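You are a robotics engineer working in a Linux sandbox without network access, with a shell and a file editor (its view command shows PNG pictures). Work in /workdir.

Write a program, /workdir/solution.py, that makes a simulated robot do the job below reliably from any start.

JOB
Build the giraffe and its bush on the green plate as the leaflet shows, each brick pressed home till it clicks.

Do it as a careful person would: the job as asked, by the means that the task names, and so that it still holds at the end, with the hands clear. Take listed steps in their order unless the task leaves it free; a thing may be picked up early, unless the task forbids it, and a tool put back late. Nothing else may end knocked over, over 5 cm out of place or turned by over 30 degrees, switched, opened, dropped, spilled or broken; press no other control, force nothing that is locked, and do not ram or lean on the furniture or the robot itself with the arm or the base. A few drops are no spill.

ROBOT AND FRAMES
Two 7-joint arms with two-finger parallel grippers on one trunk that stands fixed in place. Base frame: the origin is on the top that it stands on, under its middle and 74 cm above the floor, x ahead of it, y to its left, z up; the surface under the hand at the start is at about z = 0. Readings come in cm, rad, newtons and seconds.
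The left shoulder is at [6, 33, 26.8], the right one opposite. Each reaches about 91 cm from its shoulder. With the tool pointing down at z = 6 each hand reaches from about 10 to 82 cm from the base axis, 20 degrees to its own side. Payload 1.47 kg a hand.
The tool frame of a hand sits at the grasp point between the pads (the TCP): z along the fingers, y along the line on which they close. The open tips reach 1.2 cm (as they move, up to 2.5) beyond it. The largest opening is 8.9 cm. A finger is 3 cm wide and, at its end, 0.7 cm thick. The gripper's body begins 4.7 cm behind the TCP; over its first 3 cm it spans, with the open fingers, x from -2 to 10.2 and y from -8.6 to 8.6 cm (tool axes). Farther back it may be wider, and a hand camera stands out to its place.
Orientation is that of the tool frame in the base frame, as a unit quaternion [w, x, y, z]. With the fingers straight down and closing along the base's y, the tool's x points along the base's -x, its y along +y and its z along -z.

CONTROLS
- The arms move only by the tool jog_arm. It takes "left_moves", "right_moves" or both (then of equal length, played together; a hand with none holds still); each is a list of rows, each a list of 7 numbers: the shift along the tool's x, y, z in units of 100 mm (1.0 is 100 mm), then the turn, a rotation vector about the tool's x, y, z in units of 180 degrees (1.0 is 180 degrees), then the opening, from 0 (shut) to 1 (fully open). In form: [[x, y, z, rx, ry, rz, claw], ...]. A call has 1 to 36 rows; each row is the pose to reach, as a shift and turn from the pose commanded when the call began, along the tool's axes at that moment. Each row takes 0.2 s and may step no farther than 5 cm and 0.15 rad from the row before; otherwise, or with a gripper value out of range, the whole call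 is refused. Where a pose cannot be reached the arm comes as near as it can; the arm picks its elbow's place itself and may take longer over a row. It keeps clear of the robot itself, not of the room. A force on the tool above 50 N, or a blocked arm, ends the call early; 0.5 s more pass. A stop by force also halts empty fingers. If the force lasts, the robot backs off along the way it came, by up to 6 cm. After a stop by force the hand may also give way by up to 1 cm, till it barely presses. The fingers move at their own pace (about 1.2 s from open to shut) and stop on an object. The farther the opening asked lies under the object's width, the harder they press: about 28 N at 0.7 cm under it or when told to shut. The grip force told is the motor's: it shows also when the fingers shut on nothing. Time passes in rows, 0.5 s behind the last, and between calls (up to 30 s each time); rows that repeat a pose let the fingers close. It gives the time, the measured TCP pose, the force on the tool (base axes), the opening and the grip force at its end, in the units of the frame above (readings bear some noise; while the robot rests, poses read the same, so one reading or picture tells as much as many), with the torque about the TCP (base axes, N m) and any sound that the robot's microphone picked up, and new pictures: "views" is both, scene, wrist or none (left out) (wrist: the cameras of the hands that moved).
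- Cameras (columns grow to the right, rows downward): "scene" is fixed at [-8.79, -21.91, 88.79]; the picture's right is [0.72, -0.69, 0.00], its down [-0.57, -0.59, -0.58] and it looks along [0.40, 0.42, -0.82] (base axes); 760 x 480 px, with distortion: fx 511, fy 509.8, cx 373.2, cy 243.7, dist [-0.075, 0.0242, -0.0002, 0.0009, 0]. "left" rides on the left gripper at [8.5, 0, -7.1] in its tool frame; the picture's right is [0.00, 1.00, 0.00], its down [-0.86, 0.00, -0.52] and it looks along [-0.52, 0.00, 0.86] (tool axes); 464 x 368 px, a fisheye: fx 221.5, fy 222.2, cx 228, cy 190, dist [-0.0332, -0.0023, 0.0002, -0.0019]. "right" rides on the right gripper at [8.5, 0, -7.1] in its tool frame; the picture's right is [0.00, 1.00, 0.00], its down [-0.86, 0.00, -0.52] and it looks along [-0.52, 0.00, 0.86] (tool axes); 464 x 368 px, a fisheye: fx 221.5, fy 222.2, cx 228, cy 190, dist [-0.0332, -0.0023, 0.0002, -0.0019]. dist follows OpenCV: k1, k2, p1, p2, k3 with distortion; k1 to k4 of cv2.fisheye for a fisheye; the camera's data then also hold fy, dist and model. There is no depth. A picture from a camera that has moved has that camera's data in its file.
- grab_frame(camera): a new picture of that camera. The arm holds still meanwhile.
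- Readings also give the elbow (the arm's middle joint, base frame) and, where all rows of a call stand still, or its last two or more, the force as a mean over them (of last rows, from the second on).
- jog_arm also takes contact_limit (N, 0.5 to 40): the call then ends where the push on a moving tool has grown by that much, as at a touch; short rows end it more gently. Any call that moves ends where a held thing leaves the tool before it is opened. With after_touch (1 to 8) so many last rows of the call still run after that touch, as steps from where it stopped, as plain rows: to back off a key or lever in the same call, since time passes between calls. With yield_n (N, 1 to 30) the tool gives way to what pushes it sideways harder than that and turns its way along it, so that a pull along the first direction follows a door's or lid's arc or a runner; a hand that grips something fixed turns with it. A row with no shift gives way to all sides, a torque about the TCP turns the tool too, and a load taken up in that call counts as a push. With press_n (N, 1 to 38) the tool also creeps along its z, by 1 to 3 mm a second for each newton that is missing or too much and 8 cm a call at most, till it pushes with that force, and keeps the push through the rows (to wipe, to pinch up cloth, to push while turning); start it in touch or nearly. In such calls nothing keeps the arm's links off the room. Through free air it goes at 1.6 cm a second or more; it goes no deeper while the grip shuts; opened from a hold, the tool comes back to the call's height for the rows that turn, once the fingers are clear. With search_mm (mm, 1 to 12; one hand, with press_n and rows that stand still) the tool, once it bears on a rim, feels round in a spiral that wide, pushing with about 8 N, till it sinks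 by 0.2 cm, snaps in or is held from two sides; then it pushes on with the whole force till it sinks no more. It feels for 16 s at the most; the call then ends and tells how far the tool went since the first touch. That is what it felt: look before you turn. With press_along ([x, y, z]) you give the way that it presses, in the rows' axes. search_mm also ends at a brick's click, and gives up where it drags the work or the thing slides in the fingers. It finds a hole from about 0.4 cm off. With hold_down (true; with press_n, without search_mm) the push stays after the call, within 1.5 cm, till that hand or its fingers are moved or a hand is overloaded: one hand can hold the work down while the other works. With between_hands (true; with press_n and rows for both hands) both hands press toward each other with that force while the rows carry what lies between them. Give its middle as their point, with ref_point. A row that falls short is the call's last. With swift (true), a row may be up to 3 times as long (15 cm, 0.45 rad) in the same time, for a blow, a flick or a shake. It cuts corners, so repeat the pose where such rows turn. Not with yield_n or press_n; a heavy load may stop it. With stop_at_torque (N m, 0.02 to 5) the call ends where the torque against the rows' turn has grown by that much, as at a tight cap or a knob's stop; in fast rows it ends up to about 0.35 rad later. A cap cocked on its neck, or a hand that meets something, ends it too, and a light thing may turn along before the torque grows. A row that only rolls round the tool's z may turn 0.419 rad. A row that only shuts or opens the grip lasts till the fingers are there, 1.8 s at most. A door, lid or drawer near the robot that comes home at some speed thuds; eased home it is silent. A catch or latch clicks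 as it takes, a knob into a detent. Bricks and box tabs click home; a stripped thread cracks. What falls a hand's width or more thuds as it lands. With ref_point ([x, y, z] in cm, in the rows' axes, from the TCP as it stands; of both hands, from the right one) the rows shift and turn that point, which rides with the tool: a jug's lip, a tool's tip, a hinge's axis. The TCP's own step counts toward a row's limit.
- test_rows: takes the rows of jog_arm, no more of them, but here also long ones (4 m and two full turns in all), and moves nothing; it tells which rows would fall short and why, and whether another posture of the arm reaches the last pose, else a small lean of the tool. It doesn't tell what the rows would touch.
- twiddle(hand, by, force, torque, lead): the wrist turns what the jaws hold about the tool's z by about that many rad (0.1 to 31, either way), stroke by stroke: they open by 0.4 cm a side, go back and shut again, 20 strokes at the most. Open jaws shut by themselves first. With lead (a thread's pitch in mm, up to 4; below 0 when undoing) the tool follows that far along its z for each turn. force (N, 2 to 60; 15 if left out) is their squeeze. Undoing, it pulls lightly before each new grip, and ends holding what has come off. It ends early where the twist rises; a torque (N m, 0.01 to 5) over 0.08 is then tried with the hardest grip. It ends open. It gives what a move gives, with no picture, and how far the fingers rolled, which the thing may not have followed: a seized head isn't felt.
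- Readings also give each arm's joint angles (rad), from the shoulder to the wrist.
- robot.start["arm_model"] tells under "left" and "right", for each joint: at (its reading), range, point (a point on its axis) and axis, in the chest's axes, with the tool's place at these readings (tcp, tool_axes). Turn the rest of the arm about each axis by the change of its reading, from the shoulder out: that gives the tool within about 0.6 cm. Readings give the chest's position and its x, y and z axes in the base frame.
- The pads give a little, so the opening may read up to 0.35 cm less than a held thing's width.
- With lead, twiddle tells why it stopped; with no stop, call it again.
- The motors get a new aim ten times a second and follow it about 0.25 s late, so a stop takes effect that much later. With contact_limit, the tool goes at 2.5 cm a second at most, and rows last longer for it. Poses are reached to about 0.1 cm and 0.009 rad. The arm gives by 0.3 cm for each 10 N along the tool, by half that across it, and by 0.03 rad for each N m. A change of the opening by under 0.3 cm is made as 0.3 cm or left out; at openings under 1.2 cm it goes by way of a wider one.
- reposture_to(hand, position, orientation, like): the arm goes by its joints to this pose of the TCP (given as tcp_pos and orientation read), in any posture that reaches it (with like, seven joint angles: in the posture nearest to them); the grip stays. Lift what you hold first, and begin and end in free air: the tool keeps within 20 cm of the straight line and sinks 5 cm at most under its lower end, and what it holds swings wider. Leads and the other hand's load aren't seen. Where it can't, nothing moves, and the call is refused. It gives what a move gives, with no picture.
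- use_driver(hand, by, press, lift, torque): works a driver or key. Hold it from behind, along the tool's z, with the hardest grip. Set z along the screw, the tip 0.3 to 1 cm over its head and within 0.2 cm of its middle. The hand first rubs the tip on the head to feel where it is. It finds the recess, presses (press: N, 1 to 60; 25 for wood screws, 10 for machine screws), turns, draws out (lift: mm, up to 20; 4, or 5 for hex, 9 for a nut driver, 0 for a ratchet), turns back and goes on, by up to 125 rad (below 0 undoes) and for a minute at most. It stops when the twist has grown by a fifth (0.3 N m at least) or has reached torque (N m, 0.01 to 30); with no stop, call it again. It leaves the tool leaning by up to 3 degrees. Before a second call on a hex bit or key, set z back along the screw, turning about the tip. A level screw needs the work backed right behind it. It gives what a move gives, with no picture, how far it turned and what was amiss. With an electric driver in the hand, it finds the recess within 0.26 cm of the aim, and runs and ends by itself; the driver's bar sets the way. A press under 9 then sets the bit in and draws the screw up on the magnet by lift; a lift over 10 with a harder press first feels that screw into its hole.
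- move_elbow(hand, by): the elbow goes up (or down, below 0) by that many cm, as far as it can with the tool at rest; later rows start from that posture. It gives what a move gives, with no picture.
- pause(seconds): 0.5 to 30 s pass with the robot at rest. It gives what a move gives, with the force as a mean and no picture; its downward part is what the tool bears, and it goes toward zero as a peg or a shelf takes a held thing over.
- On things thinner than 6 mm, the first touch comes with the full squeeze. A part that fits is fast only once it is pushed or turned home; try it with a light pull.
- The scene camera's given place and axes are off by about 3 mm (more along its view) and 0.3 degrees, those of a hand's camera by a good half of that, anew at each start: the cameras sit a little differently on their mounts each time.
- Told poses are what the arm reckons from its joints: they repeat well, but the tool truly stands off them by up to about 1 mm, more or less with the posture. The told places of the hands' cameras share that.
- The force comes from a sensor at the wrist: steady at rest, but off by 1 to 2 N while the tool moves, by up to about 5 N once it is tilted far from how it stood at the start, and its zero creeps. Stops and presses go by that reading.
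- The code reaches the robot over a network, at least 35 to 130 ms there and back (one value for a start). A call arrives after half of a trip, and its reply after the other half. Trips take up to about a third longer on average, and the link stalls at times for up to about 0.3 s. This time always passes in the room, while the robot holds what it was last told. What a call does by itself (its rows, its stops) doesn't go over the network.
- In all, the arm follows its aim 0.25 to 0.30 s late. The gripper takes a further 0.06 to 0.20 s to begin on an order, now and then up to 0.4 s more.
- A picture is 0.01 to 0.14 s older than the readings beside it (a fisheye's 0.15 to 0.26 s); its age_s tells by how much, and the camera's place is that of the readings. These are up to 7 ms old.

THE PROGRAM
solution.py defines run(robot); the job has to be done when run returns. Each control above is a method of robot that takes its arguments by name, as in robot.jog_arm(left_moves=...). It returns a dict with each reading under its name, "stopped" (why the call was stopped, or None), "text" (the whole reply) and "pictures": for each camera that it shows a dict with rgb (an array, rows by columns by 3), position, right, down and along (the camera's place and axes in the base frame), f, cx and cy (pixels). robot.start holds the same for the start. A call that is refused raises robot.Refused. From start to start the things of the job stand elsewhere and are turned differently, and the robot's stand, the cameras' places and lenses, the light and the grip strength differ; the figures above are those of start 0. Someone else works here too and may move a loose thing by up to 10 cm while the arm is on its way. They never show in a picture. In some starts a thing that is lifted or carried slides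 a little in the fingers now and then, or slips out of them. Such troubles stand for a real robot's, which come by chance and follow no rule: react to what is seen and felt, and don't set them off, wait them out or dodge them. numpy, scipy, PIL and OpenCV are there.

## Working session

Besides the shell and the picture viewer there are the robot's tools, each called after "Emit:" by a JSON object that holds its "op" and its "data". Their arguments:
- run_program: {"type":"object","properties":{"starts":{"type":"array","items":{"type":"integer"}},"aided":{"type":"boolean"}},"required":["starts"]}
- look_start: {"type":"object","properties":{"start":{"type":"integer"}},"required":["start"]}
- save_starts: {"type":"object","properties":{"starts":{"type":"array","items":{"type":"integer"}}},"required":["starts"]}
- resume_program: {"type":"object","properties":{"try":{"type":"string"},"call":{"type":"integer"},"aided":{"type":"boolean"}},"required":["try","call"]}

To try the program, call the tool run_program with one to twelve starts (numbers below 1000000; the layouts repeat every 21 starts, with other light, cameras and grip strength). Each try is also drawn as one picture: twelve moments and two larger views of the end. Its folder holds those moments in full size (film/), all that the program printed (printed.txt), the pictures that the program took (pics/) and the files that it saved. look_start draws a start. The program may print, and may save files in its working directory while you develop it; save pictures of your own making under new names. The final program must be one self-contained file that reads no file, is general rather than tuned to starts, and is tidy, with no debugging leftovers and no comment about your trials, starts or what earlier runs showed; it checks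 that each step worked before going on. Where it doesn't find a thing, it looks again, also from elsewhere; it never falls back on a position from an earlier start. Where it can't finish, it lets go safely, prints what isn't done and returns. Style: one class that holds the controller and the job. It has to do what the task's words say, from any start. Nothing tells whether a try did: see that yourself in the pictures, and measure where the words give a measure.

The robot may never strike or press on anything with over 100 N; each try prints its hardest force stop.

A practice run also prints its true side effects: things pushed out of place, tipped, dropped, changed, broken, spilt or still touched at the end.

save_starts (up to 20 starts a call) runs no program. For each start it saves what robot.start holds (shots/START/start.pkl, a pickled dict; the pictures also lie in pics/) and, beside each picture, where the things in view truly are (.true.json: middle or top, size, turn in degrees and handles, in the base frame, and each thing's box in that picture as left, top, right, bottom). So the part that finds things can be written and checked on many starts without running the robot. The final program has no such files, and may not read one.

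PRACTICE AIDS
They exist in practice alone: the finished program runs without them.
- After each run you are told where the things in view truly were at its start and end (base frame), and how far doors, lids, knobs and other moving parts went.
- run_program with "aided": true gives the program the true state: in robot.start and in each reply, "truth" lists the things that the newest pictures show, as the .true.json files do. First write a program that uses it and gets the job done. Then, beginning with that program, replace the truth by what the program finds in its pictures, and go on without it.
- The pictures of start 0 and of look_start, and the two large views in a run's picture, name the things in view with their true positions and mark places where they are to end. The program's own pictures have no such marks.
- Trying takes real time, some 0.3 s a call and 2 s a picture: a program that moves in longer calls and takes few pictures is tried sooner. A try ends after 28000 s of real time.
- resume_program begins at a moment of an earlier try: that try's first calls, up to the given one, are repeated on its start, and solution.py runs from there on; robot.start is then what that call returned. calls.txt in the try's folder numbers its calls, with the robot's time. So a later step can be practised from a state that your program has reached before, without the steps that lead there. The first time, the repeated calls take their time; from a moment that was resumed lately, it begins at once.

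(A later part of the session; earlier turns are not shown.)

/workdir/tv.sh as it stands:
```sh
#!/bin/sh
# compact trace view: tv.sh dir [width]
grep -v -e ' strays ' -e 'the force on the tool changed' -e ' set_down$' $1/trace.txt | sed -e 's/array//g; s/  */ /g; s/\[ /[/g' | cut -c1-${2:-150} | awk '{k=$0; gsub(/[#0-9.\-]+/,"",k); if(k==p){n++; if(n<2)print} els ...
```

Emit:
{"op": "run_program", "data": {"starts": [208,213,220,229,241,232,235,238], "aided": true}}

```text
start 208: the program ran to its end; ended at 939 s after 669 calls; force stops 0; side effects: none; picture: runs/029_start208/film.png
truly, at the start (base frame, cm): green base plate middle [22.9, -21.0, 0.5], turned -171.0 degrees; brown two-by-two brick middle [12.1, -2.7, 1.2], turned 32.0 degrees; brown two-by-two brick middle [23.8, 6.2, 1.2], turned -90.0 degrees; light green round brick middle [24.5, -6.5, 1.2], turned -180.0 degrees; yellow two-by-two brick middle [34.7, -2.6, 1.2], turned 90.0 degrees; yellow two-by-two brick middle [37.9, 8.4, 1.2], turned -27.0 degrees; yellow two-by-six brick middle [17.7, -43.0, 1.2], turned -89.0 degrees; yellow two-by-two sloped brick middle [37.7, 3.1, 1.2], turned 177.0 degrees; orange two-by-two brick middle [30.9, 4.6, 1.2], turned 42.0 degrees; yellow two-by-two brick middle [18.9, 12.1, 1.2], turned -90.0 degrees; yellow two-by-two sloped brick middle [18.9, -2.9, 1.2], turned 119.0 degrees; orange two-by-two brick middle [25.7, -1.4, 1.2], turned -136.0 degrees; yellow two-by-two brick middle [16.3, 17.2, 1.2], turned 13.0 degrees; orange two-by-two brick middle [16.8, 4.2, 1.2], turned 5.0 degrees; yellow two-by-three brick middle [9.3, -44.2, 1.2], turned 117.0 degrees; yellow two-by-three sloped brick middle [25.6, -44.4, 1.2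], turned -100.0 degrees
truly, at the end (base frame, cm): green base plate middle [23.2, -17.5, 0.5], turned -170.0 degrees; brown two-by-two brick middle [26.0, -15.4, 1.8], turned 10.0 degrees; brown two-by-two brick middle [19.7, -16.5, 1.8], turned -80.0 degrees; light green round brick middle [23.7, -20.7, 1.8], turned 100.0 degrees; yellow two-by-two brick middle [26.0, -15.5, 7.6], turned -80.0 degrees; yellow two-by-two brick middle [19.7, -16.5, 3.7], turned -80.0 degrees; yellow two-by-six brick middle [22.9, -16.0, 5.7], turned 10.0 degrees; yellow two-by-two sloped brick middle [19.7, -16.5, 7.6], turned -170.0 degrees; orange two-by-two brick middle [26.0, -15.5, 13.3], turned 10.0 degrees; yellow two-by-two brick middle [26.0, -15.4, 3.7], turned -170.0 degrees; yellow two-by-two sloped brick middle [22.9, -16.0, 9.5], turned -171.0 degrees; orange two-by-two brick middle [22.9, -16.0, 7.6], turned 100.0 degrees; yellow two-by-two brick middle [26.0, -15.5, 11.4], turned 10.0 degrees; orange two-by-two brick middle [26.0, -15.5, 9.5], turned -80.0 degrees; yellow two-by-three brick middle [26.8, -15.4, 15.3], turned -170.0 degrees; yellow two-by-three sloped brick middle [26.8, -15.4, 17.2], turned 10.0 degrees
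The giraffe and its bush are built.
END built 17 calls 669 t 938.8 cpu 74 setbacks 7

start 213: the program ran to its end; ended at 3201 s after 1700 calls; force stops 0; side effects: giraffe on the floor; picture: runs/029_start213/film.png
truly, at the start (base frame, cm): green base plate middle [27.6, 20.7, 0.5], turned -99.0 degrees; brown two-by-two brick middle [16.3, 49.8, 1.2], turned 158.0 degrees; brown two-by-two brick middle [30.3, 38.9, 1.2], turned 139.0 degrees; light green round brick middle [29.9, 33.2, 1.2], turned -171.0 degrees; yellow two-by-two brick middle [41.5, 32.4, 1.2], turned 115.0 degrees; yellow two-by-two brick middle [41.5, 48.6, 1.2], turned -165.0 degrees; yellow two-by-six brick middle [27.1, -4.0, 1.2], turned -174.0 degrees; yellow two-by-two sloped brick middle [42.1, 41.4, 1.2], turned -100.0 degrees; orange two-by-two brick middle [34.1, 46.2, 1.2], turned 159.0 degrees; yellow two-by-two brick middle [22.3, 50.2, 1.2], turned -97.0 degrees; yellow two-by-two sloped brick middle [19.8, 40.8, 1.2], turned 127.0 degrees; orange two-by-two brick middle [23.9, 56.0, 1.2], turned -50.0 degrees; yellow two-by-two brick middle [28.8, 48.5, 1.2], turned -99.0 degrees; orange two-by-two brick middle [24.2, 34.3, 1.2], turned -157.0 degrees; yellow two-by-three brick middle [15.7, -0.6, 1.2], turned 77.0 degrees; yellow two-by-three sloped brick middle [31.2, 5.8, 1.2], turned 19.0 degrees
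truly, at the end (base frame, cm): green base plate middle [26.8, 20.8, 0.5], turned -99.0 degrees; brown two-by-two brick middle [27.9, 17.4, 1.8], turned 81.0 degrees; brown two-by-two brick middle [28.9, 23.8, 1.8], turned 171.0 degrees; light green round brick middle [23.7, 21.3, 1.8], turned 171.0 degrees; yellow two-by-two brick middle [28.0, 17.4, 7.6], turned 81.0 degrees; yellow two-by-two brick middle [27.9, 17.4, 3.7], turned 171.0 degrees; yellow two-by-six brick middle [28.4, 20.6, 5.7], turned -99.0 degrees; yellow two-by-two sloped brick middle [14.7, 112.6, -72.8], turned 48.0 degrees; orange two-by-two brick middle [28.4, 20.6, 7.6], turned 81.0 degrees; yellow two-by-two brick middle [28.9, 23.8, 3.7], turned 171.0 degrees; yellow two-by-two sloped brick middle [28.9, 23.7, 7.6], turned 81.0 degrees; orange two-by-two brick middle [23.9, 56.0, 1.2], turned -50.0 degrees; yellow two-by-two brick middle [28.8, 48.5, 1.2], turned -99.0 degrees; orange two-by-two brick middle [24.2, 34.3, 1.2], turned -157.0 degrees; yellow two-by-three brick middle [15.7, -0.6, 1.2], turned 77.0 degrees; yellow two-by-three sloped brick middle [31.2, 5.8, 1.2], turned 19.0 degrees
END built 9 calls 1701 t 3201.0 cpu 598 setbacks 10

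start 220: the program ran to its end; ended at 1610 s after 1043 calls; force stops 0; side effects: none; picture: runs/029_start220/film.png
truly, at the start (base frame, cm): green base plate middle [20.6, -17.7, 0.5], turned -73.0 degrees; brown two-by-two brick middle [8.4, 6.3, 1.2], turned -54.0 degrees; brown two-by-two brick middle [24.8, 5.5, 1.2], turned 61.0 degrees; light green round brick middle [23.9, -5.9, 1.2], turned -177.0 degrees; yellow two-by-two brick middle [36.0, -6.9, 1.2], turned -73.0 degrees; yellow two-by-two brick middle [33.2, 2.4, 1.2], turned 178.0 degrees; yellow two-by-six brick middle [22.1, -52.9, 1.2], turned -33.0 degrees; yellow two-by-two sloped brick middle [31.2, 8.2, 1.2], turned 42.0 degrees; orange two-by-two brick middle [38.9, 8.2, 1.2], turned -4.0 degrees; yellow two-by-two brick middle [15.1, 9.5, 1.2], turned -77.0 degrees; yellow two-by-two sloped brick middle [9.9, -1.4, 1.2], turned -165.0 degrees; orange two-by-two brick middle [24.2, -0.2, 1.2], turned -92.0 degrees; yellow two-by-two brick middle [13.5, 15.7, 1.2], turned -92.0 degrees; orange two-by-two brick middle [15.8, 1.2, 1.2], turned -42.0 degrees; yellow two-by-three brick middle [15.3, -37.4, 1.2], turned -53.0 degrees; yellow two-by-three sloped brick middle [25.0, -37.3, 1.2], turned -6.0 degrees
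truly, at the end (base frame, cm): green base plate middle [26.1, -16.8, 0.5], turned -79.0 degrees; brown two-by-two brick middle [23.9, -14.0, 1.8], turned 11.0 degrees; brown two-by-two brick middle [25.1, -20.3, 1.8], turned 101.0 degrees; light green round brick middle [29.2, -16.2, 1.8], turned 101.0 degrees; yellow two-by-two brick middle [23.9, -14.0, 3.7], turned 11.0 degrees; yellow two-by-two brick middle [23.9, -14.0, 7.6], turned 11.0 degrees; yellow two-by-six brick middle [24.5, -17.1, 5.7], turned 101.0 degrees; yellow two-by-two sloped brick middle [25.1, -20.3, 7.6], turned -79.0 degrees; orange two-by-two brick middle [23.8, -14.0, 13.3], turned 11.0 degrees; yellow two-by-two brick middle [25.1, -20.3, 3.7], turned -79.0 degrees; yellow two-by-two sloped brick middle [24.5, -17.2, 9.5], turned -79.0 degrees; orange two-by-two brick middle [24.5, -17.1, 7.6], turned 11.0 degrees; yellow two-by-two brick middle [23.9, -14.0, 11.4], turned -169.0 degrees; orange two-by-two brick middle [23.9, -14.0, 9.5], turned -79.0 degrees; yellow two-by-three brick middle [23.7, -13.2, 15.3], turned 101.0 degrees; yellow two-by-three sloped brick middle [23.7, -13.3, 17.2], turned 101.0 degrees
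The giraffe and its bush are built.
END built 17 calls 1043 t 1609.5 cpu 131 setbacks 6

start 229: the program ran to its end; ended at 3201 s after 1894 calls; force stops 0; side effects: giraffe is still touched; picture: runs/029_start229/film.png
truly, at the start (base frame, cm): green base plate middle [22.9, -21.0, 0.5], turned -171.0 degrees; brown two-by-two brick middle [12.1, -2.7, 1.2], turned 32.0 degrees; brown two-by-two brick middle [23.8, 6.2, 1.2], turned -90.0 degrees; light green round brick middle [24.5, -6.5, 1.2], turned -180.0 degrees; yellow two-by-two brick middle [34.7, -2.6, 1.2], turned 90.0 degrees; yellow two-by-two brick middle [37.9, 8.4, 1.2], turned -27.0 degrees; yellow two-by-six brick middle [17.7, -43.0, 1.2], turned -89.0 degrees; yellow two-by-two sloped brick middle [37.7, 3.1, 1.2], turned 177.0 degrees; orange two-by-two brick middle [30.9, 4.6, 1.2], turned 42.0 degrees; yellow two-by-two brick middle [18.9, 12.1, 1.2], turned -90.0 degrees; yellow two-by-two sloped brick middle [18.9, -2.9, 1.2], turned 119.0 degrees; orange two-by-two brick middle [25.7, -1.4, 1.2], turned -136.0 degrees; yellow two-by-two brick middle [16.3, 17.2, 1.2], turned 13.0 degrees; orange two-by-two brick middle [16.8, 4.2, 1.2], turned 5.0 degrees; yellow two-by-three sloped brick middle [25.6, -44.4, 1.2], turned -100.0 degrees; brown round brick middle [38.7, -1.9, 1.2], turned -5.0 degrees
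truly, at the end (base frame, cm): green base plate middle [25.6, -17.6, 0.5], turned -178.0 degrees; brown two-by-two brick middle [28.8, -15.8, 1.8], turned 2.0 degrees; brown two-by-two brick middle [22.4, -16.1, 1.8], turned -87.0 degrees; light green round brick middle [25.8, -20.8, 1.8], turned 92.0 degrees; yellow two-by-two brick middle [34.7, -2.8, 1.2], turned 88.0 degrees; yellow two-by-two brick middle [34.4, 0.6, 1.7], turned -19.0 degrees; yellow two-by-six brick middle [25.6, -16.0, 5.7], turned 3.0 degrees; yellow two-by-two sloped brick middle [32.1, -31.7, 1.2], turned -82.0 degrees; orange two-by-two brick middle [27.6, 5.9, 1.2], turned 38.0 degrees; yellow two-by-two brick middle [22.4, -16.1, 3.7], turned -87.0 degrees; yellow two-by-two sloped brick middle [18.9, -2.9, 1.2], turned 119.0 degrees; orange two-by-two brick middle [25.7, -1.4, 1.2], turned -136.0 degrees; yellow two-by-two brick middle [28.8, -15.8, 3.7], turned 2.0 degrees; orange two-by-two brick middle [16.8, 4.2, 1.2], turned 5.0 degrees; yellow two-by-three brick middle [9.3, -44.2, 1.2], turned 117.0 degrees; yellow two-by-three sloped brick middle [28.6, -40.4, 1.2], turned -113.0 degrees
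cast
END built 6 calls 1895 t 3201.4 cpu 629 setbacks 5

start 241: the program ran to its end; ended at 1094 s after 763 calls; force stops 0; side effects: none; picture: runs/029_start241/film.png
truly, at the start (base frame, cm): green base plate middle [20.6, -17.7, 0.5], turned -73.0 degrees; brown two-by-two brick middle [8.4, 6.3, 1.2], turned -54.0 degrees; brown two-by-two brick middle [24.8, 5.5, 1.2], turned 61.0 degrees; light green round brick middle [23.9, -5.9, 1.2], turned -177.0 degrees; yellow two-by-two brick middle [36.0, -6.9, 1.2], turned -73.0 degrees; yellow two-by-two brick middle [33.2, 2.4, 1.2], turned 178.0 degrees; yellow two-by-six brick middle [22.1, -52.9, 1.2], turned -33.0 degrees; yellow two-by-two sloped brick middle [31.2, 8.2, 1.2], turned 42.0 degrees; orange two-by-two brick middle [38.9, 8.2, 1.2], turned -4.0 degrees; yellow two-by-two brick middle [15.1, 9.5, 1.2], turned -77.0 degrees; yellow two-by-two sloped brick middle [9.9, -1.4, 1.2], turned -165.0 degrees; orange two-by-two brick middle [24.2, -0.2, 1.2], turned -92.0 degrees; yellow two-by-two brick middle [13.5, 15.7, 1.2], turned -92.0 degrees; orange two-by-two brick middle [15.8, 1.2, 1.2], turned -42.0 degrees; yellow two-by-three brick middle [15.3, -37.4, 1.2], turned -53.0 degrees; yellow two-by-three sloped brick middle [25.0, -37.3, 1.2], turned -6.0 degrees
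truly, at the end (base frame, cm): green base plate middle [25.2, -18.7, 0.5], turned -71.0 degrees; brown two-by-two brick middle [22.6, -16.2, 1.8], turned -71.0 degrees; light green round brick middle [28.2, -17.7, 1.8], turned 109.0 degrees; yellow two-by-two brick middle [22.6, -16.2, 3.7], turned -71.0 degrees; yellow two-by-six brick middle [23.6, -19.2, 5.7], turned 109.0 degrees; orange two-by-two brick middle [22.6, -16.2, 13.3], turned 19.0 degrees; yellow two-by-two brick middle [22.6, -16.2, 7.6], turned -71.0 degrees; yellow two-by-two sloped brick middle [23.6, -19.2, 9.5], turned -71.0 degrees; orange two-by-two brick middle [22.6, -16.2, 9.5], turned -162.0 degrees; yellow two-by-two brick middle [22.6, -16.2, 11.4], turned 108.0 degrees; orange two-by-two brick middle [23.6, -19.2, 7.6], turned 19.0 degrees; yellow two-by-three brick middle [22.3, -15.4, 15.3], turned -72.0 degrees; yellow two-by-three sloped brick middle [22.3, -15.4, 17.2], turned 108.0 degrees; brown round brick middle [23.6, -16.7, 19.1], turned -2.0 degrees; brown round brick middle [22.1, -17.2, 19.1], turned 160.0 degrees
The giraffe and its bush are built.
END built 17 calls 763 t 1093.9 cpu 86 setbacks 7

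start 232: the program ran to its end; ended at 2535 s after 1453 calls; force stops 0; side effects: none; picture: runs/029_start232/film.png
truly, at the start (base frame, cm): green base plate middle [25.8, 13.6, 0.5], turned 16.0 degrees; brown two-by-two brick middle [21.9, 37.2, 1.2], turned 86.0 degrees; brown two-by-two brick middle [28.9, 44.8, 1.2], turned -134.0 degrees; light green round brick middle [28.3, 51.6, 1.2], turned 164.0 degrees; yellow two-by-two brick middle [34.3, 34.4, 1.2], turned 57.0 degrees; yellow two-by-two brick middle [43.8, 45.6, 1.2], turned -173.0 degrees; yellow two-by-six brick middle [23.6, -5.1, 1.2], turned -7.0 degrees; yellow two-by-two sloped brick middle [42.3, 37.7, 1.2], turned -79.0 degrees; orange two-by-two brick middle [35.5, 43.8, 1.2], turned 170.0 degrees; yellow two-by-two brick middle [23.5, 46.5, 1.2], turned -90.0 degrees; yellow two-by-two sloped brick middle [18.1, 42.3, 1.2], turned 96.0 degrees; orange two-by-two brick middle [28.1, 29.9, 1.2], turned 140.0 degrees; yellow two-by-two brick middle [20.4, 51.6, 1.2], turned 81.0 degrees; orange two-by-two brick middle [15.4, 34.5, 1.2], turned -76.0 degrees; yellow two-by-three brick middle [20.9, -12.3, 1.2], turned -91.0 degrees; yellow two-by-three sloped brick middle [29.8, -19.0, 1.2], turned -20.0 degrees
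truly, at the end (base frame, cm): green base plate middle [25.4, 14.0, 0.5], turned 15.0 degrees; brown two-by-two brick middle [28.1, 16.3, 1.8], turned -165.0 degrees; brown two-by-two brick middle [21.9, 14.7, 1.8], turned -165.0 degrees; light green round brick middle [26.2, 10.9, 1.8], turned 105.0 degrees; yellow two-by-two brick middle [21.9, 14.7, 3.7], turned 15.0 degrees; yellow two-by-two brick middle [51.1, 39.6, 1.2], turned -176.0 degrees; yellow two-by-six brick middle [25.9, 10.5, 4.1], turned 11.0 degrees; yellow two-by-two sloped brick middle [42.3, 37.7, 1.2], turned -79.0 degrees; orange two-by-two brick middle [35.5, 43.8, 1.2], turned 170.0 degrees; yellow two-by-two brick middle [23.5, 46.5, 1.2], turned -90.0 degrees; yellow two-by-two sloped brick middle [18.1, 42.3, 1.2], turned 96.0 degrees; orange two-by-two brick middle [28.1, 29.9, 1.2], turned 140.0 degrees; yellow two-by-two brick middle [28.1, 16.3, 3.7], turned 15.0 degrees; orange two-by-two brick middle [15.4, 34.5, 1.2], turned -76.0 degrees; yellow two-by-three brick middle [20.9, -12.3, 1.2], turned -91.0 degrees; yellow two-by-three sloped brick middle [29.8, -19.0, 1.2], turned -20.0 degrees
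Not built: brick 6, the yellow 2x6
Not built: brick 7, the yellow 2x2 slope
Not built: brick 8, the orange 2x2
Not built: brick 9, the yellow 2x2
Not built: brick 10, the yellow 2x2 slope
Not built: brick 11, the orange 2x2
Not built: brick 12, the yellow 2x2
Not built: brick 13, the orange 2x2
Not built: brick 14, the yellow 2x3
Not built: brick 15, the yellow 2x3 slope
Not built: brick 16, the brown 1x1 round
Not built: brick 17, the brown 1x1 round
END built 5 calls 1453 t 2534.8 cpu 1016 setbacks 15

start 235: the program ran to its end; ended at 764 s after 454 calls; force stops 0; side effects: none; picture: runs/029_start235/film.png
truly, at the start (base frame, cm): green base plate middle [25.2, 13.5, 0.5], turned -171.0 degrees; brown two-by-two brick middle [19.2, 45.5, 1.2], turned 31.0 degrees; brown two-by-two brick middle [24.9, 46.5, 1.2], turned -88.0 degrees; light green round brick middle [24.2, 34.7, 1.2], turned 174.0 degrees; yellow two-by-two brick middle [33.0, 38.1, 1.2], turned 113.0 degrees; yellow two-by-two brick middle [37.0, 50.5, 1.2], turned -180.0 degrees; yellow two-by-six brick middle [21.3, -11.1, 1.2], turned 86.0 degrees; yellow two-by-two sloped brick middle [37.5, 45.2, 1.2], turned -89.0 degrees; orange two-by-two brick middle [31.9, 49.6, 1.2], turned -179.0 degrees; yellow two-by-two brick middle [15.7, 52.8, 1.2], turned -98.0 degrees; yellow two-by-two sloped brick middle [18.3, 31.9, 1.2], turned -166.0 degrees; orange two-by-two brick middle [23.1, 39.6, 1.2], turned -90.0 degrees; yellow two-by-two brick middle [22.6, 54.0, 1.2], turned -87.0 degrees; orange two-by-two brick middle [12.7, 42.4, 1.2], turned -129.0 degrees; yellow two-by-three brick middle [16.7, -1.2, 1.2], turned 23.0 degrees; yellow two-by-three sloped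 brick middle [24.8, 2.4, 1.2], turned -153.0 degrees
truly, at the end (base frame, cm): green base plate middle [30.4, 15.6, 0.5], turned -48.0 degrees; brown two-by-two brick middle [19.2, 45.5, 1.2], turned 31.0 degrees; brown two-by-two brick middle [24.9, 46.5, 1.2], turned -88.0 degrees; light green round brick middle [32.7, 17.7, 2.0], turned -138.0 degrees; yellow two-by-two brick middle [33.0, 38.1, 1.2], turned 113.0 degrees; yellow two-by-two brick middle [37.0, 50.5, 1.2], turned -180.0 degrees; yellow two-by-six brick middle [21.3, -11.1, 1.2], turned 86.0 degrees; yellow two-by-two sloped brick middle [37.5, 45.2, 1.2], turned -89.0 degrees; orange two-by-two brick middle [31.9, 49.6, 1.2], turned -179.0 degrees; yellow two-by-two brick middle [15.7, 52.8, 1.2], turned -98.0 degrees; yellow two-by-two sloped brick middle [18.0, 32.0, 1.2], turned -164.0 degrees; orange two-by-two brick middle [23.1, 39.6, 1.2], turned -90.0 degrees; yellow two-by-two brick middle [22.6, 54.0, 1.2], turned -87.0 degrees; yellow two-by-three brick middle [16.7, -1.2, 1.2], turned 23.0 degrees; yellow two-by-three sloped brick middle [24.9, 1.5, 1.2], turned -152.0 degrees; brown round brick middle [36.2, 33.4, 1.2], turned 161.0 degrees
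Not built: brick 1, the lime 2x2 round
Not built: brick 2, the brown 2x2
Not built: brick 3, the brown 2x2
Not built: brick 4, the yellow 2x2
Not built: brick 5, the yellow 2x2
Not built: brick 6, the yellow 2x6
Not built: brick 7, the yellow 2x2 slope
Not built: brick 8, the orange 2x2
Not built: brick 9, the yellow 2x2
Not built: brick 10, the yellow 2x2 slope
Not built: brick 11, the orange 2x2
Not built: brick 12, the yellow 2x2
Not built: brick 13, the orange 2x2
Not built: brick 14, the yellow 2x3
Not built: brick 15, the yellow 2x3 slope
Not built: brick 16, the brown 1x1 round
Not built: brick 17, the brown 1x1 round
END built 0 calls 454 t 763.9 cpu 129 setbacks 12

start 238: the program ran to its end; ended at 1076 s after 740 calls; force stops 0; side effects: none; picture: runs/029_start238/film.png
truly, at the start (base frame, cm): green base plate middle [26.2, 11.1, 0.5], turned -176.0 degrees; brown two-by-two brick middle [23.1, 35.2, 1.2], turned -98.0 degrees; brown two-by-two brick middle [29.3, 41.6, 1.2], turned -70.0 degrees; light green round brick middle [27.6, 29.5, 1.2], turned 168.0 degrees; yellow two-by-two brick middle [40.9, 28.9, 1.2], turned 26.0 degrees; yellow two-by-two brick middle [34.8, 26.6, 1.2], turned -33.0 degrees; yellow two-by-six brick middle [23.1, -18.9, 1.2], turned 109.0 degrees; yellow two-by-two sloped brick middle [40.0, 39.1, 1.2], turned -106.0 degrees; orange two-by-two brick middle [32.6, 49.0, 1.2], turned 175.0 degrees; yellow two-by-two brick middle [19.2, 44.3, 1.2], turned -83.0 degrees; yellow two-by-two sloped brick middle [13.9, 40.0, 1.2], turned -162.0 degrees; orange two-by-two brick middle [30.7, 35.8, 1.2], turned -176.0 degrees; yellow two-by-two brick middle [21.7, 51.1, 1.2], turned -126.0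 degrees; orange two-by-two brick middle [16.1, 31.9, 1.2], turned -171.0 degrees; yellow two-by-three brick middle [19.2, -8.0, 1.2], turned 45.0 degrees; yellow two-by-three sloped brick middle [30.4, -5.7, 1.2], turned 135.0 degrees
truly, at the end (base frame, cm): green base plate middle [25.3, 11.0, 0.5], turned -179.0 degrees; brown two-by-two brick middle [22.1, 12.5, 1.8], turned -89.0 degrees; light green round brick middle [25.4, 7.8, 1.8], turned 1.0 degrees; yellow two-by-two brick middle [28.5, 12.7, 3.7], turned 1.0 degrees; yellow two-by-two brick middle [22.1, 12.6, 3.7], turned -89.0 degrees; yellow two-by-six brick middle [25.3, 12.6, 5.7], turned -179.0 degrees; yellow two-by-two sloped brick middle [22.1, 12.6, 7.6], turned -179.0 degrees; orange two-by-two brick middle [28.5, 12.7, 9.5], turned 91.0 degrees; yellow two-by-two brick middle [28.5, 12.8, 11.4], turned -179.0 degrees; yellow two-by-two sloped brick middle [25.3, 12.7, 9.5], turned -179.0 degrees; yellow two-by-two brick middle [28.5, 12.7, 7.6], turned -179.0 degrees; orange two-by-two brick middle [28.5, 12.8, 13.3], turned -179.0 degrees; yellow two-by-three brick middle [29.3, 12.8, 15.3], turned -179.0 degrees; yellow two-by-three sloped brick middle [29.2, 12.8, 17.2], turned 1.0 degrees; brown round brick middle [27.6, 12.0, 19.1], turned -175.0 degrees; brown round brick middle [27.6, 13.6, 19.1], turned 125.0 degrees
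The giraffe and its bush are built.
END built 17 calls 740 t 1076.2 cpu 83 setbacks 7
```

```bash
cd /workdir; ./tv.sh runs/029_start235 190 | head -90
```

```text
#10 survey plate [25.32 13.87] 9 leaflet [44. 20.] ['b1x1 round', 'b1x1 round', 'b2x2', 'b2x2', 'l2x2 round', 'o2x2', 'o2x2', 'o2x2', 'y2x2', 'y2x2', 'y2x2', 'y2x2 slope', 'y2x2?', 'y2x2?', 
#10 t33.9 cpu4 STEP 0 lime 2x2 round
 #16 move left l2x2 round [24.22 34.77 0. ] tilt0.0 m1.93 rg19 r19 psi-38 p-15 gap4.7 cost19.6 ROUGH [-0.26 0. 0. ]
 #33 move left l2x2 round [30.49 30.01 0. ] tilt0.0 m1.94 rg19 r25 psi30 p0 gap4.7 cost1.0 r30 psi-33 p0
 #43 FORCED SLIP lime 2x2 round at [25.77 10.64 7.88]
!! #44 move: RuntimeError('the brick has slipped out of the fingers')
 #44 RECOVER
 #47 gather {('lime', '2x2 round'): ([25.77, 10.64, 0. ])}
 #52 move left l2x2 round/0 [25.78 10.37 1.24] tilt0.2 m2.16 rg18 r30 psi-63 p0 gap4.7 cost16.9 ROUGH [-0.17 0.02 0. ]
#64 t115.5 cpu12 STEP 0 lime 2x2 round
 #64 look_at [28.28 30.08 0. ] (30,)
#78 survey plate [26.09 28.99] -67 leaflet [44. 20.] ['b1x1 round', 'b1x1 round', 'b2x2', 'b2x2', 'l2x2 round', 'o2x2', 'o2x2', 'o2x2', 'y2x2', 'y2x2', 'y2x2', 'y2x2', 'y2x2', 'y2x3', 'y2x3 
 #78 look_at [28.87 30.1 0.98] (12, 20, 30)
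 #85 move left l2x2 round/0 [28.99 30.13 1.03] tilt0.0 m2.03 rg21 r23 psi17 p0 gap4.7 cost16.4 ROUGH [-0.04 0.01 0. ]
 #98 gather {('lime', '2x2 round'): ([21.51, 12.01, 0. ])}
 #98 move left l2x2 round/0 [21.72 12.02 1.04] tilt0.0 m1.96 rg18 r26 psi-9 p0 gap4.7 cost16.5 ROUGH [0.04 0.03 0. ]
 #106 FORCED SLIP lime 2x2 round/0 at [33.22 24.11 10.64]
!! #107 move: RuntimeError('the brick has slipped out of the fingers')
 #107 RECOVER
 #110 gather {('lime', '2x2 round'): ([33.22, 24.15, 0. ])}
 #112 move left l2x2 round/0 [34.67 21.81 1.02] tilt0.0 m2.15 rg19 r31 psi2 p0 gap4.7 cost16.4 ROUGH [-0. 0.03 0. ]
 #120 FORCED SLIP lime 2x2 round/0 at [20.01 12.01 10.63]
!! #121 move: RuntimeError('the brick has slipped out of the fingers')
 #121 RECOVER
 #124 gather {('lime', '2x2 round'): ([20.01, 11.95, 0. ])}
 #126 move left l2x2 round/0 [24.56 10.96 1.03] tilt0.0 m2.16 rg19 r29 psi10 p0 gap4.7 cost16.5 ROUGH [0. 0.04 0. ]
 #130 t235.1 stopped in row 4 (left hand): the held thing left the tool; the commanded pose is now the measured one [] [24.55 10.91 10.63] F [0.2, 0.8, 0.0] gap 0.0
!! #130 jog: RuntimeError('the brick has slipped out of the fingers')
 #130 RECOVER
#143 survey plate [21.39 11.39] -103 leaflet [44. 19.5] ['b1x1 round', 'b1x1 round?', 'b2x2?', 'b2x2?', 'l2x2 round', 'o2x2', 'o2x2', 'o2x2?', 'y2x2', 'y2x2', 'y2x2', 'y2x2', 'y2x2 slope', '
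 #143 gather {('lime', '2x2 round'): ([24.55, 10.91, 0. ])}
 #143 look_at [25.24 11.63 1.06] (12, 20, 30)
 #159 move left l2x2 round/0 [25.22 11.33 1.15] tilt0.1 m1.88 rg19 r29 psi-47 p0 gap4.7 cost16.5 ROUGH [-0.12 0. 0. ]
 #161 RECOVER
 #163 gather {('lime', '2x2 round'): ([25.32, 11.3 , 0. ])}
 #163 move left l2x2 round/0 [25.26 11.23 1.16] tilt0.1 m1.88 rg19 r29 psi-46 p-15 gap4.7 cost17.9 ROUGH [-0.38 0.01 0. ]
 #165 RECOVER
 #167 gather {('lime', '2x2 round'): ([25.2 , 10.76, 0. ])}
 #167 move left l2x2 round/0 [25.37 11.39 1.14] tilt0.1 m1.96 rg19 r30 psi-46 p0 gap4.7 cost18.2 ROUGH [-0.1 0.02 0. ]
 #169 RECOVER
 #171 gather {('lime', '2x2 round'): ([25.31, 10.53, 0. ])}
 #177 move left l2x2 round/0 [25.22 11.19 1.15] tilt0.1 m2.01 rg19 r29 psi-17 p-0 gap4.7 cost16.5 ROUGH [-0.11 0.03 0. ]
 #179 RECOVER
#191 survey plate [22.07 11.26] -95 leaflet [44. 20.] ['b1x1 round', 'b1x1 round', 'b2x2', 'b2x2', 'l2x2 round', 'o2x2', 'o2x2', 'o2x2', 'y2x2', 'y2x2', 'y2x2', 'y2x2 slope', 'y2x2 slope?', 
 #191 gather {('lime', '2x2 round'): ([25.31, 11.24, 0. ])}
 #191 look_at [25.06 10.88 1.11] (12, 20, 30)
 #203 move left l2x2 round/0 [25.08 11.38 1.13] tilt0.1 m2.00 rg19 r29 psi-14 p-15 gap4.7 cost17.8 ROUGH [-0.36 0.02 0. ]
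 #217 move left l2x2 round/0 [35.34 23.1 1.01] tilt0.0 m2.05 rg19 r31 psi-48 p0 gap4.7 cost16.6 ROUGH [-0.03 0.01 0. ]
 #229 move left l2x2 round/0 [19.98 10.45 1. ] tilt0.0 m2.11 rg19 r27 psi0 p0 gap4.7 cost16.1 ROUGH [0.02 0.01 0. ]
 #241 move left l2x2 round/0 [33.6 11.98 1. ] tilt0.0 m1.84 rg19 r35 psi4 p0 gap4.7 cost16.2 ROUGH [-0.02 0.01 0. ]
   ...x3
 #265 look_at [30.48 10.48 0. ] (24, 30, 35)
 #267 look_at [29.49 10.95 0.21] (12, 20, 30)
 #322 shift_plate from [13.78 11. ] -98
 #326 look_at [13.78 11. 0. ] (32.0,)
 #330 shifted to [27.62 9.16] -68
 #330 shift_plate from [27.62 9.16] -68
 #330 shifted to [27.62 9.16] -68
 #330 shift_plate from [27.62 9.16] -68
 #330 shifted to [27.62 9.16] -68
#337 t589.9 cpu104 STEP 0 lime 2x2 round
 #337 gather {('lime', '2x2 round'): ([30.48, 10.48, 0. ])}
 #343 move left l2x2 round/0 [29.57 10.72 1.43] tilt0.3 m1.90 rg19 r32 psi27 p0 gap4.8 cost17.5 ROUGH [-0.29 0.05 0.2 ]
 #345 RECOVER
 #347 gather {('lime', '2x2 round'): ([29.3 , 10.71, 0. ])}
 #356 move left l2x2 round/0 [30.15 10.7 1.45] tilt0.3 m1.72 rg18 r33 psi15 p-0 gap4.8 cost20.8 ROUGH [-0.3 0.07 0.19]
 #358 RECOVER
 #360 gather {('lime', '2x2 round'): ([29.92, 10.77, 0. ])}
 #360 move left l2x2 round/0 [29.93 10.74 1.01] tilt0.0 m1.92 rg19 r33 psi10 p-15 gap4.7 cost17.5 ROUGH [-0.23 0. 0. ]
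 #372 move left l2x2 round/0 [35.27 25.1 1. ] tilt0.0 m1.95 rg18 r30 psi-48 p0 gap4.7 cost16.7 ROUGH [0.02 0. 0. ]
 #384 move left l2x2 round/0 [21.62 10.51 1. ] tilt0.0 m2.17 rg19 r27 psi1 p0 gap4.7 cost16.1 ROUGH [0.02 0. 0. ]
 #398 move left l2x2 round/0 [33.6 18. 1.08] tilt0.1 m1.93 rg19 r31 psi-7 p0 gap4.7 cost16.3 ROUGH [-0.07 0.01 0. ]
 #404 FORCED SLIP lime 2x2 round/0 at [26. 11.31 10.65]
!! #405 move: RuntimeError('the brick has slipped out of the fingers')
 #405 RECOVER
 #408 gather {('lime', '2x2 round'): ([23.18, 9.73, 0. ])}
 #412 move left l2x2 round/0 [30.64 13.97 1.05] tilt0.1 m1.92 rg19 r31 psi-2 p0 gap4.7 cost16.2 ROUGH [-0.05 0. 0. ]
 #424 move left l2x2 round/0 [29.07 30.04 0.99] tilt0.0 m1.89 rg19 r23 psi-15 p0 gap4.7 cost16.4 ROUGH [-0.01 0. 0. ]
   ...x3
 #443 FORCED SLIP lime 2x2 round/0 at [35.24 20.89 10.68]
!! #444 move: RuntimeError('the brick has slipped out of the fingers')
 #444 RECOVER
END built 0 calls 454 t 763.9 cpu 129
```

View /workdir/runs/029_start235/film.png

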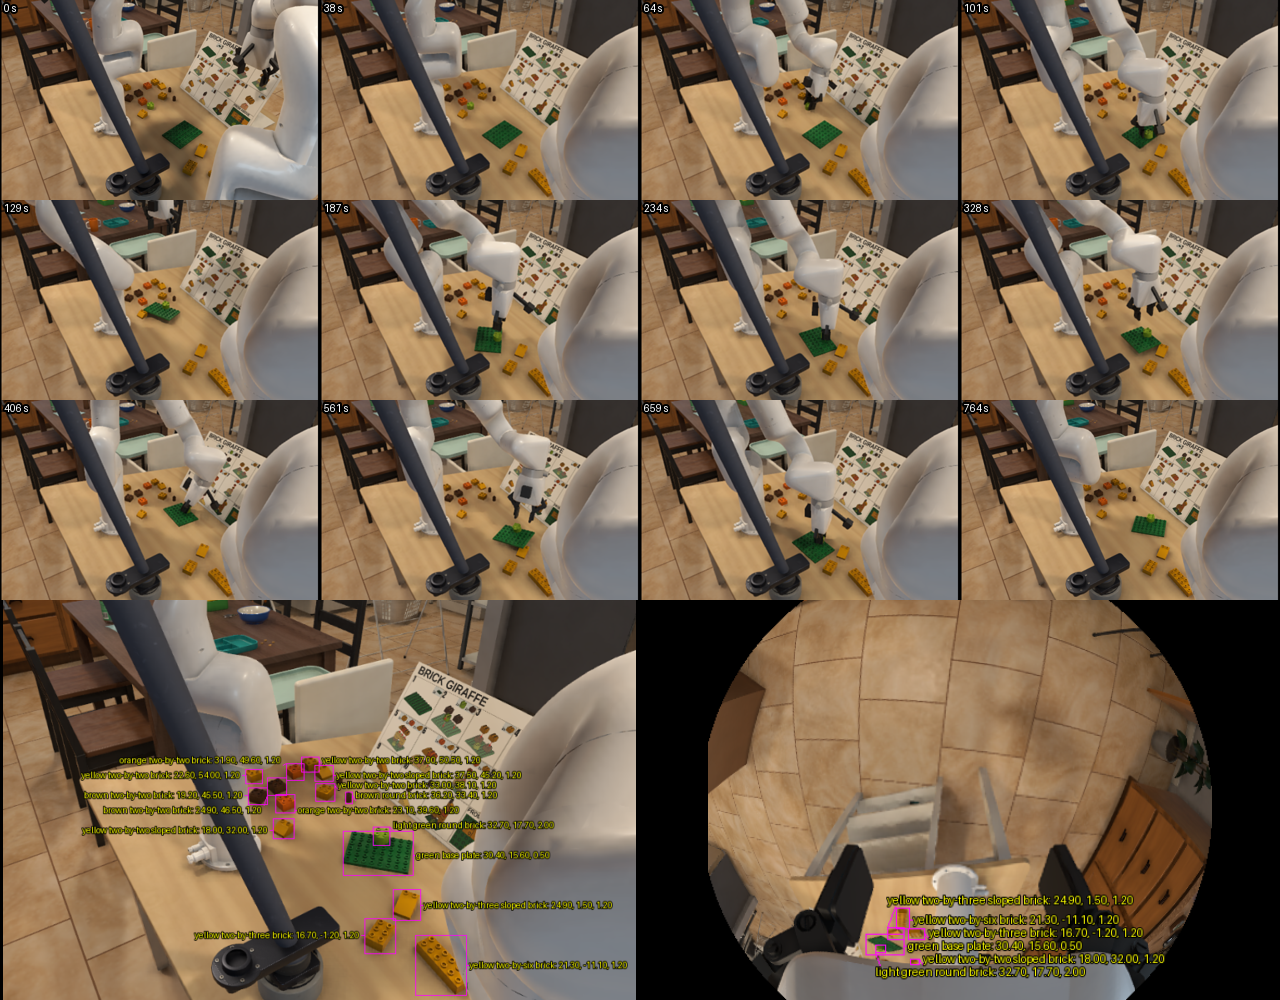

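```bash
cd /workdir; ./tv.sh runs/029_start232 170 | grep -v -e ' aim ' -e ' touch ' -e ' rub ' -e ' press ' | sed -n '/STEP 5/,$p' | head -50; echo ======; ./tv.sh runs/029_start229 170 | grep -v -e ' aim ' -e ' touch ' -e ' rub ' -e ' press ' | sed -n '/STEP 5/,$p' | head -70
```

```text
#265 t388.9 cpu33 STEP 5 yellow 2x6
 #270 move left y2x6 [23.61 -5.11 0. ] tilt0.0 m2.28 rg19 r42 psi58 p0 gap4.7 cost1.2 r26 psi57 p0
 #280 FORCED SLIP yellow 2x6 at [25.07 15.65 11.76]
!! #281 move: RuntimeError('the brick has slipped out of the fingers')
 #281 RECOVER
 #284 gather {('yellow', '2x6'): ([25.07, 15.62, 0. ])}
 #284 look_at [25.24 9.96 1. ] (12, 20, 30)
#288 t415.6 cpu39 STEP 5 yellow 2x6
 #288 gather {('yellow', '2x6'): ([25.07, 15.62, 0. ])}
!! #288 fetch: RuntimeError('no yellow 2x6 brick is to be found or got at')
 #288 RECOVER
 #290 gather {('yellow', '2x6'): ([25.07, 15.62, 0. ])}
#290 t423.4 cpu45 STEP 5 yellow 2x6
 #290 gather {('yellow', '2x6'): ([25.07, 15.62, 0. ])}
!! #290 fetch: RuntimeError('no yellow 2x6 brick is to be found or got at')
 #290 RECOVER
 #292 gather {('yellow', '2x6'): ([25.07, 15.62, 0. ])}
#292 t431.7 cpu50 STEP 5 yellow 2x6
 #292 gather {('yellow', '2x6'): ([25.07, 15.62, 0. ])}
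!! #292 fetch: RuntimeError('no yellow 2x6 brick is to be found or got at')
 #292 RECOVER
#304 survey plate [25.34 14.04] 15 leaflet [46. 7.] ['b1x1 round', 'b1x1 round', 'o2x2', 'o2x2', 'o2x2', 'y2x2', 'y2x2 slope', 'y2x2 slope', 'y2x2 slope', 'y2x3', 'y2x3 s
 #304 gather {('yellow', '2x6'): ([25.07, 15.62, 0. ])}
 #304 look_at [25.25 10.14 1.06] (12, 20, 30)
#388 t624.8 cpu135 STEP 5 yellow 2x6
 #388 gather {('yellow', '2x6'): ([25.07, 15.62, 0. ])}
!! #543 fetch: RuntimeError('no yellow 2x6 brick is to be found or got at')
 #543 RECOVER
 #545 gather {('yellow', '2x6'): ([25.07, 15.62, 0. ])}
#599 t1004.0 cpu319 STEP 5 yellow 2x6
 #599 gather {('yellow', '2x6'): ([25.07, 15.62, 0. ])}
!! #742 fetch: RuntimeError('no yellow 2x6 brick is to be found or got at')
 #742 RECOVER
 #744 gather {('yellow', '2x6'): ([25.07, 15.62, 0. ])}
#815 t1389.8 cpu502 STEP 5 yellow 2x6
 #815 gather {('yellow', '2x6'): ([25.07, 15.62, 0. ])}
!! #972 fetch: RuntimeError('no yellow 2x6 brick is to be found or got at')
 #972 RECOVER
 #974 gather {('yellow', '2x6'): ([25.07, 15.62, 0. ])}
#1047 t1791.3 cpu687 STEP 5 yellow 2x6
 #1047 gather {('yellow', '2x6'): ([25.07, 15.62, 0. ])}
!! #1185 fetch: RuntimeError('no yellow 2x6 brick is to be found or got at')
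 #1185 RECOVER
#1197 survey plate [25.33 13.93] 15 leaflet [46.5 7. ] ['b1x1 round?', 'b1x1 round?', 'b2x2?', 'o2x2', 'o2x2', 'o2x2', 'y2x2 slope', 'y2x2 slope', 'y2x2 slope', 'y2x2 slo
 #1197 gather {('yellow', '2x6'): ([25.07, 15.62, 0. ])}
 #1197 look_at [25.44 10.42 1.33] (12, 20, 30)
#1208 t2091.7 cpu810 STEP 5 yellow 2x6
 #1208 gather {('yellow', '2x6'): ([25.07, 15.62, 0. ])}
!! #1208 fetch: RuntimeError('no yellow 2x6 brick is to be found or got at')
 #1208 RECOVER
======
#1311 t2221.2 cpu464 STEP 5 yellow 2x6
 #1311 gather {('yellow', '2x2'): ([25.56, 3.57, 0. ])}
 #1311 move left o2x2 [28.99 7.46 0. ] tilt0.0 m1.99 rg19 r34 psi-0 p-0 gap4.7 cost16.0 ROUGH [-0. 0. 0.]
 #1322 move left o2x2 [29.02 7.46 0. ] tilt0.0 m2.00 rg19 r34 psi-0 p0 gap4.7 cost16.0 ROUGH [0. 0. 0.]
   ...x8
 #1419 move right y2x6 [17.86 -43.06 0. ] tilt0.0 m1.96 rg20 r16 psi133 p20 gap4.7 cost20.3 ROUGH [0.35 0. 0. ]
 #1426 FORCED SLIP yellow 2x6 at [26.96 -44.69 9.82]
!! #1427 move: RuntimeError('the brick has slipped out of the fingers')
 #1427 RECOVER
 #1430 gather {('yellow', '2x2'): ([25.56, 3.57, 0. ]), ('yellow', '2x6'): ([28.08, -42.42, 0. ])}
 #1437 move right o2x2 [29.25 7.64 0. ] tilt0.0 m2.04 rg19 r47 psi71 p0 gap4.7 cost16.8 ROUGH [0. 0. 0.]
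 #1447 FORCED SLIP orange 2x2 at [29.12 7.54 9.66]
!! #1448 move: RuntimeError('the brick has slipped out of the fingers')
 #1448 RECOVER
 #1451 gather {('yellow', '2x2'): ([25.56, 3.57, 0. ]), ('yellow', '2x6'): ([28.08, -42.42, 0. ]), ('orange', '2x2'): ([29.14, 7.54, 0. ])}
 #1454 move right o2x2 [27.6 6.67 0. ] tilt0.0 m2.28 rg19 r45 psi6 p0 gap4.7 cost16.1 ROUGH [0. 0. 0.]
 #1465 move right o2x2 [27.53 6.07 0. ] tilt0.0 m2.29 rg19 r45 psi0 p0 gap4.7 cost16.0 ROUGH [0. 0. 0.]
   ...x4
 #1534 move left o2x2 [27.48 5.89 0. ] tilt0.0 m2.18 rg19 r35 psi-68 p0 gap4.7 cost16.7 ROUGH [0. 0. 0.]
 #1548 move left o2x2 [27.56 6.04 0. ] tilt0.0 m2.15 rg19 r35 psi-0 p-0 gap4.7 cost16.0 ROUGH [-0. 0. 0.]
   ...x4
 #1581 look_at [24.46 -47.36 0. ] (12, 20, 30)
 #1599 look_at [52.22 -48.22 0. ] (12, 20, 30)
   ...x7
#1629 survey plate [25.61 -17.59] 2 leaflet [43. -27.5] ['b1x1 round', 'b1x1 round', 'o2x2', 'o2x2', 'o2x2', 'y2x2 slope', 'y2x2 slope', 'y2x2 slope', 'y2x2?', 'y2x3 slop
 #1629 look_at [24.82 -47.23 0. ] (12, 20, 30)
 #1637 look_at [35.08 -2.53 0.48] (12, 20, 30)
 #1644 look_at [34.32 1.54 0. ] (12, 20, 30)
 #1647 look_at [9.81 -44.35 0. ] (12, 20, 30)
   ...x6
#1681 t2862.1 cpu591 STEP 5 yellow 2x6
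 #1681 gather {('yellow', '2x2'): ([25.56, 3.57, 0. ])}
 #1681 look_at [25.56 3.57 0. ] (24, 30, 35)
 #1687 look_at [32.7 -10.5 0. ] (24, 30, 35)
   ...x6
#1712 survey plate [25.6 -17.56] 2 leaflet [43.5 -27.5] ['b1x1 round', 'b1x1 round', 'b1x1 round?', 'o2x2', 'o2x2', 'o2x2', 'y2x2 slope', 'y2x2 slope', 'y2x2 slope?', 'y2
 #1712 look_at [34.59 1.51 0. ] (12, 20, 30)
 #1723 look_at [9.85 -44.5 0. ] (12, 20, 30)
   ...x9
#1773 survey plate [25.82 -17.24] 2 leaflet [43.5 -27.5] ['b1x1 round', 'b1x1 round', 'o2x2', 'o2x2', 'o2x2', 'y2x2 slope', 'y2x2 slope', 'y2x3 slope', 'y2x3 slope', 'y2x
 #1773 look_at [9.79 -44.41 0. ] (12, 20, 30)
 #1779 look_at [18.84 -3.16 0.33] (12, 20, 30)
 #1786 look_at [38.58 3.29 0. ] (12, 20, 30)
 #1791 look_at [29.01 -40.31 0. ] (12, 20, 30)
 #1802 move right y2x6 [24.51 -47.42 0. ] tilt0.0 m2.12 rg19 r23 psi-31 p0 gap4.7 cost0.8 r26 psi-39 p0
 #1821 plug travel 0.44 clicks 1 bias [0. 0.]
#1823 t3095.5 cpu620 STEP 6 yellow 2x2 slope
 #1827 move right y2x2 slope [38.62 3.43 0. ] tilt0.0 m1.96 rg19 r49 psi-54 p0 gap4.7 cost1.1 r24 psi-44 p0
 #1837 FORCED SLIP yellow 2x2 slope at [22.48 -15.93 13.65]
!! #1838 move: RuntimeError('the brick has slipped out of the fingers')
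 #1838 RECOVER
 #1841 gather {('yellow', '2x2 slope'): ([22.54, -15.92, 0. ])}
 #1841 look_at [41.29 -28.07 0.05] (12, 20, 30)
 #1850 move right y2x2 slope/1 [41.23 -28.02 0.06] tilt0.0 m1.85 rg21 r35 psi2 p20 gap4.8 cost34.4 ROUGH [0.99 0.93 0. ]
 #1871 move right y2x2 slope/1 [31.86 -29.44 0.07] tilt0.1 m1.99 rg20 r26 psi90 p0 gap4.7 cost23.7 ROUGH [0.99 0.66 0. ]
#1889 t3194.7 cpu629 STEP 6 yellow 2x2 slope
 #1891 move right y2x2 slope [32.32 -31.76 0. ] tilt0.0 m2.02 rg19 r26 psi95 p-0 gap4.7 cost2.2 r24 psi-44 p-0
.rows(hand, poses), **options)
 ~~~~~~~~~~~~~~~~~~^^^^^^^^^^^^^^^^^^^^^^^^^^^^^^^^^^^^^
 File "solution.py", line 1792, in call
 if s.B.reply['clock'] > _CAP[0] or sum(l.startswith('!!') for l in _OUT) > _CAP[1]: raise SystemError('dev cap')
 ^^^^^^^^^^^^^^^^^^^^^^^^^^^^
SystemError: dev cap

END built 6 calls 1895 t 3201.4 cpu 629
```

```bash
cd /workdir; ./tv.sh runs/029_start213 170 | grep -v -e ' aim ' -e ' touch ' -e ' rub ' -e ' press ' | grep -n -e SLIP -e '!!' -e move -e STEP -e thud | head -60
```

```text
2:#11 t32.8 cpu5 STEP 0 lime 2x2 round
3: #17 move left l2x2 round [29.91 33.22 0. ] tilt0.0 m2.01 rg19 r24 psi-81 p0 gap4.2 cost5.7 r22 psi-66 p0
5:#34 t72.7 cpu6 STEP 1 brown 2x2
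6: #39 move left b2x2 [30.27 38.88 0. ] tilt0.0 m1.62 rg19 r25 psi-54 p0 gap4.7 cost1.1 r25 psi13 p0
8:#55 t102.9 cpu8 STEP 2 brown 2x2
9: #60 move left b2x2 [16.28 49.7 0. ] tilt0.0 m2.14 rg19 r20 psi9 p-0 gap4.7 cost5.4 r27 psi27 p-0
11:#80 t139.0 cpu9 STEP 3 yellow 2x2
12: #84 move left y2x2 [22.31 50.12 0. ] tilt0.0 m2.21 rg19 r24 psi37 p-0 gap4.7 cost0.7 r25 psi14 p-0
14:#103 t173.0 cpu11 STEP 4 yellow 2x2
15: #107 move left y2x2 [41.4 48.63 0. ] tilt0.0 m2.18 rg19 r39 psi-9 p-0 gap4.7 cost0.6 r27 psi27 p-0
17:#127 t207.8 cpu12 STEP 5 yellow 2x6
18: #131 move left y2x6 [27.16 -3.86 0. ] tilt0.0 m2.27 rg19 r43 psi66 p-0 gap4.7 cost2.1 r26 psi111 p-0
20:#152 t242.1 cpu13 STEP 6 yellow 2x2 slope
21: #157 move left y2x2 slope [41.96 41.45 0. ] tilt0.0 m2.10 rg19 r37 psi67 p-0 gap4.7 cost2.3 r25 psi-76 p-0
22: #163 FORCED SLIP yellow 2x2 slope at [41.72 40.5 13.68]
23:!! #164 move: RuntimeError('the brick has slipped out of the fingers')
27: #177 move left y2x2 slope/1 [41.45 44.49 0.05] tilt0.0 m2.16 rg20 r38 psi53 p-25 gap4.7 cost23.9 ROUGH [0.99 0.13 0. ]
28: #187 FORCED SLIP yellow 2x2 slope/1 at [40.2 53.33 10.9 ]
29: #188 t288.1 None ['heard: thud'] [40.01 53.82 10.84] F [0.0, 0.4, 0.2] gap 0.0
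30:!! #188 move: RuntimeError('the brick has slipped out of the fingers')
44:#291 t470.9 cpu51 STEP 6 yellow 2x2 slope
45: #295 move left y2x2 slope [19.78 40.82 0. ] tilt0.0 m2.10 rg19 r16 psi-80 p-25 gap4.7 cost22.2 ROUGH [-0.44 0. 0. ]
46: #309 move left y2x2 slope [29.98 37.33 0. ] tilt0.0 m2.08 rg19 r24 psi-0 p0 gap4.7 cost1.2 r25 psi-76 p0
47: #317 FORCED SLIP yellow 2x2 slope at [29.68 25.25 13.7 ]
48:!! #318 move: RuntimeError('the brick has slipped out of the fingers')
57:#362 t595.5 cpu73 STEP 6 yellow 2x2 slope
58: #364 move left y2x2 slope [26.45 41.03 0. ] tilt0.0 m2.12 rg19 r22 psi-3 p0 gap4.7 cost2.0 r25 psi-76 p0
60:#384 t630.7 cpu74 STEP 7 orange 2x2
61: #388 move left o2x2 [34.06 46.26 0. ] tilt0.0 m2.18 rg19 r31 psi-46 p0 gap4.7 cost1.3 r26 psi-69 p0
63:#411 t667.8 cpu75 STEP 8 yellow 2x2
64: #415 move left y2x2 [41.5 32.51 0. ] tilt0.0 m2.08 rg19 r36 psi-64 p0 gap4.7 cost1.4 r27 psi-63 p0
66:#435 t700.0 cpu76 STEP 9 yellow 2x2 slope
79:!! #511 fetch: RuntimeError('no yellow 2x2 slope brick is to be found or got at')
93:#600 t1020.1 cpu147 STEP 9 yellow 2x2 slope
102:!! #682 fetch: RuntimeError('no yellow 2x2 slope brick is to be found or got at')
116:#779 t1372.7 cpu222 STEP 9 yellow 2x2 slope
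125:!! #855 fetch: RuntimeError('no yellow 2x2 slope brick is to be found or got at')
139:#950 t1700.7 cpu292 STEP 9 yellow 2x2 slope
148:!! #1022 fetch: RuntimeError('no yellow 2x2 slope brick is to be found or got at')
163:#1151 t2106.5 cpu377 STEP 9 yellow 2x2 slope
172:!! #1221 fetch: RuntimeError('no yellow 2x2 slope brick is to be found or got at')
186:#1316 t2432.3 cpu446 STEP 9 yellow 2x2 slope
195:!! #1395 fetch: RuntimeError('no yellow 2x2 slope brick is to be found or got at')
209:#1477 t2753.4 cpu510 STEP 9 yellow 2x2 slope
218:!! #1550 fetch: RuntimeError('no yellow 2x2 slope brick is to be found or got at')
233:#1644 t3081.9 cpu580 STEP 9 yellow 2x2 slope
241: if s.B.reply['clock'] > _CAP[0] or sum(l.startswith('!!') for l in _OUT) > _CAP[1]: raise SystemError('dev cap')
```

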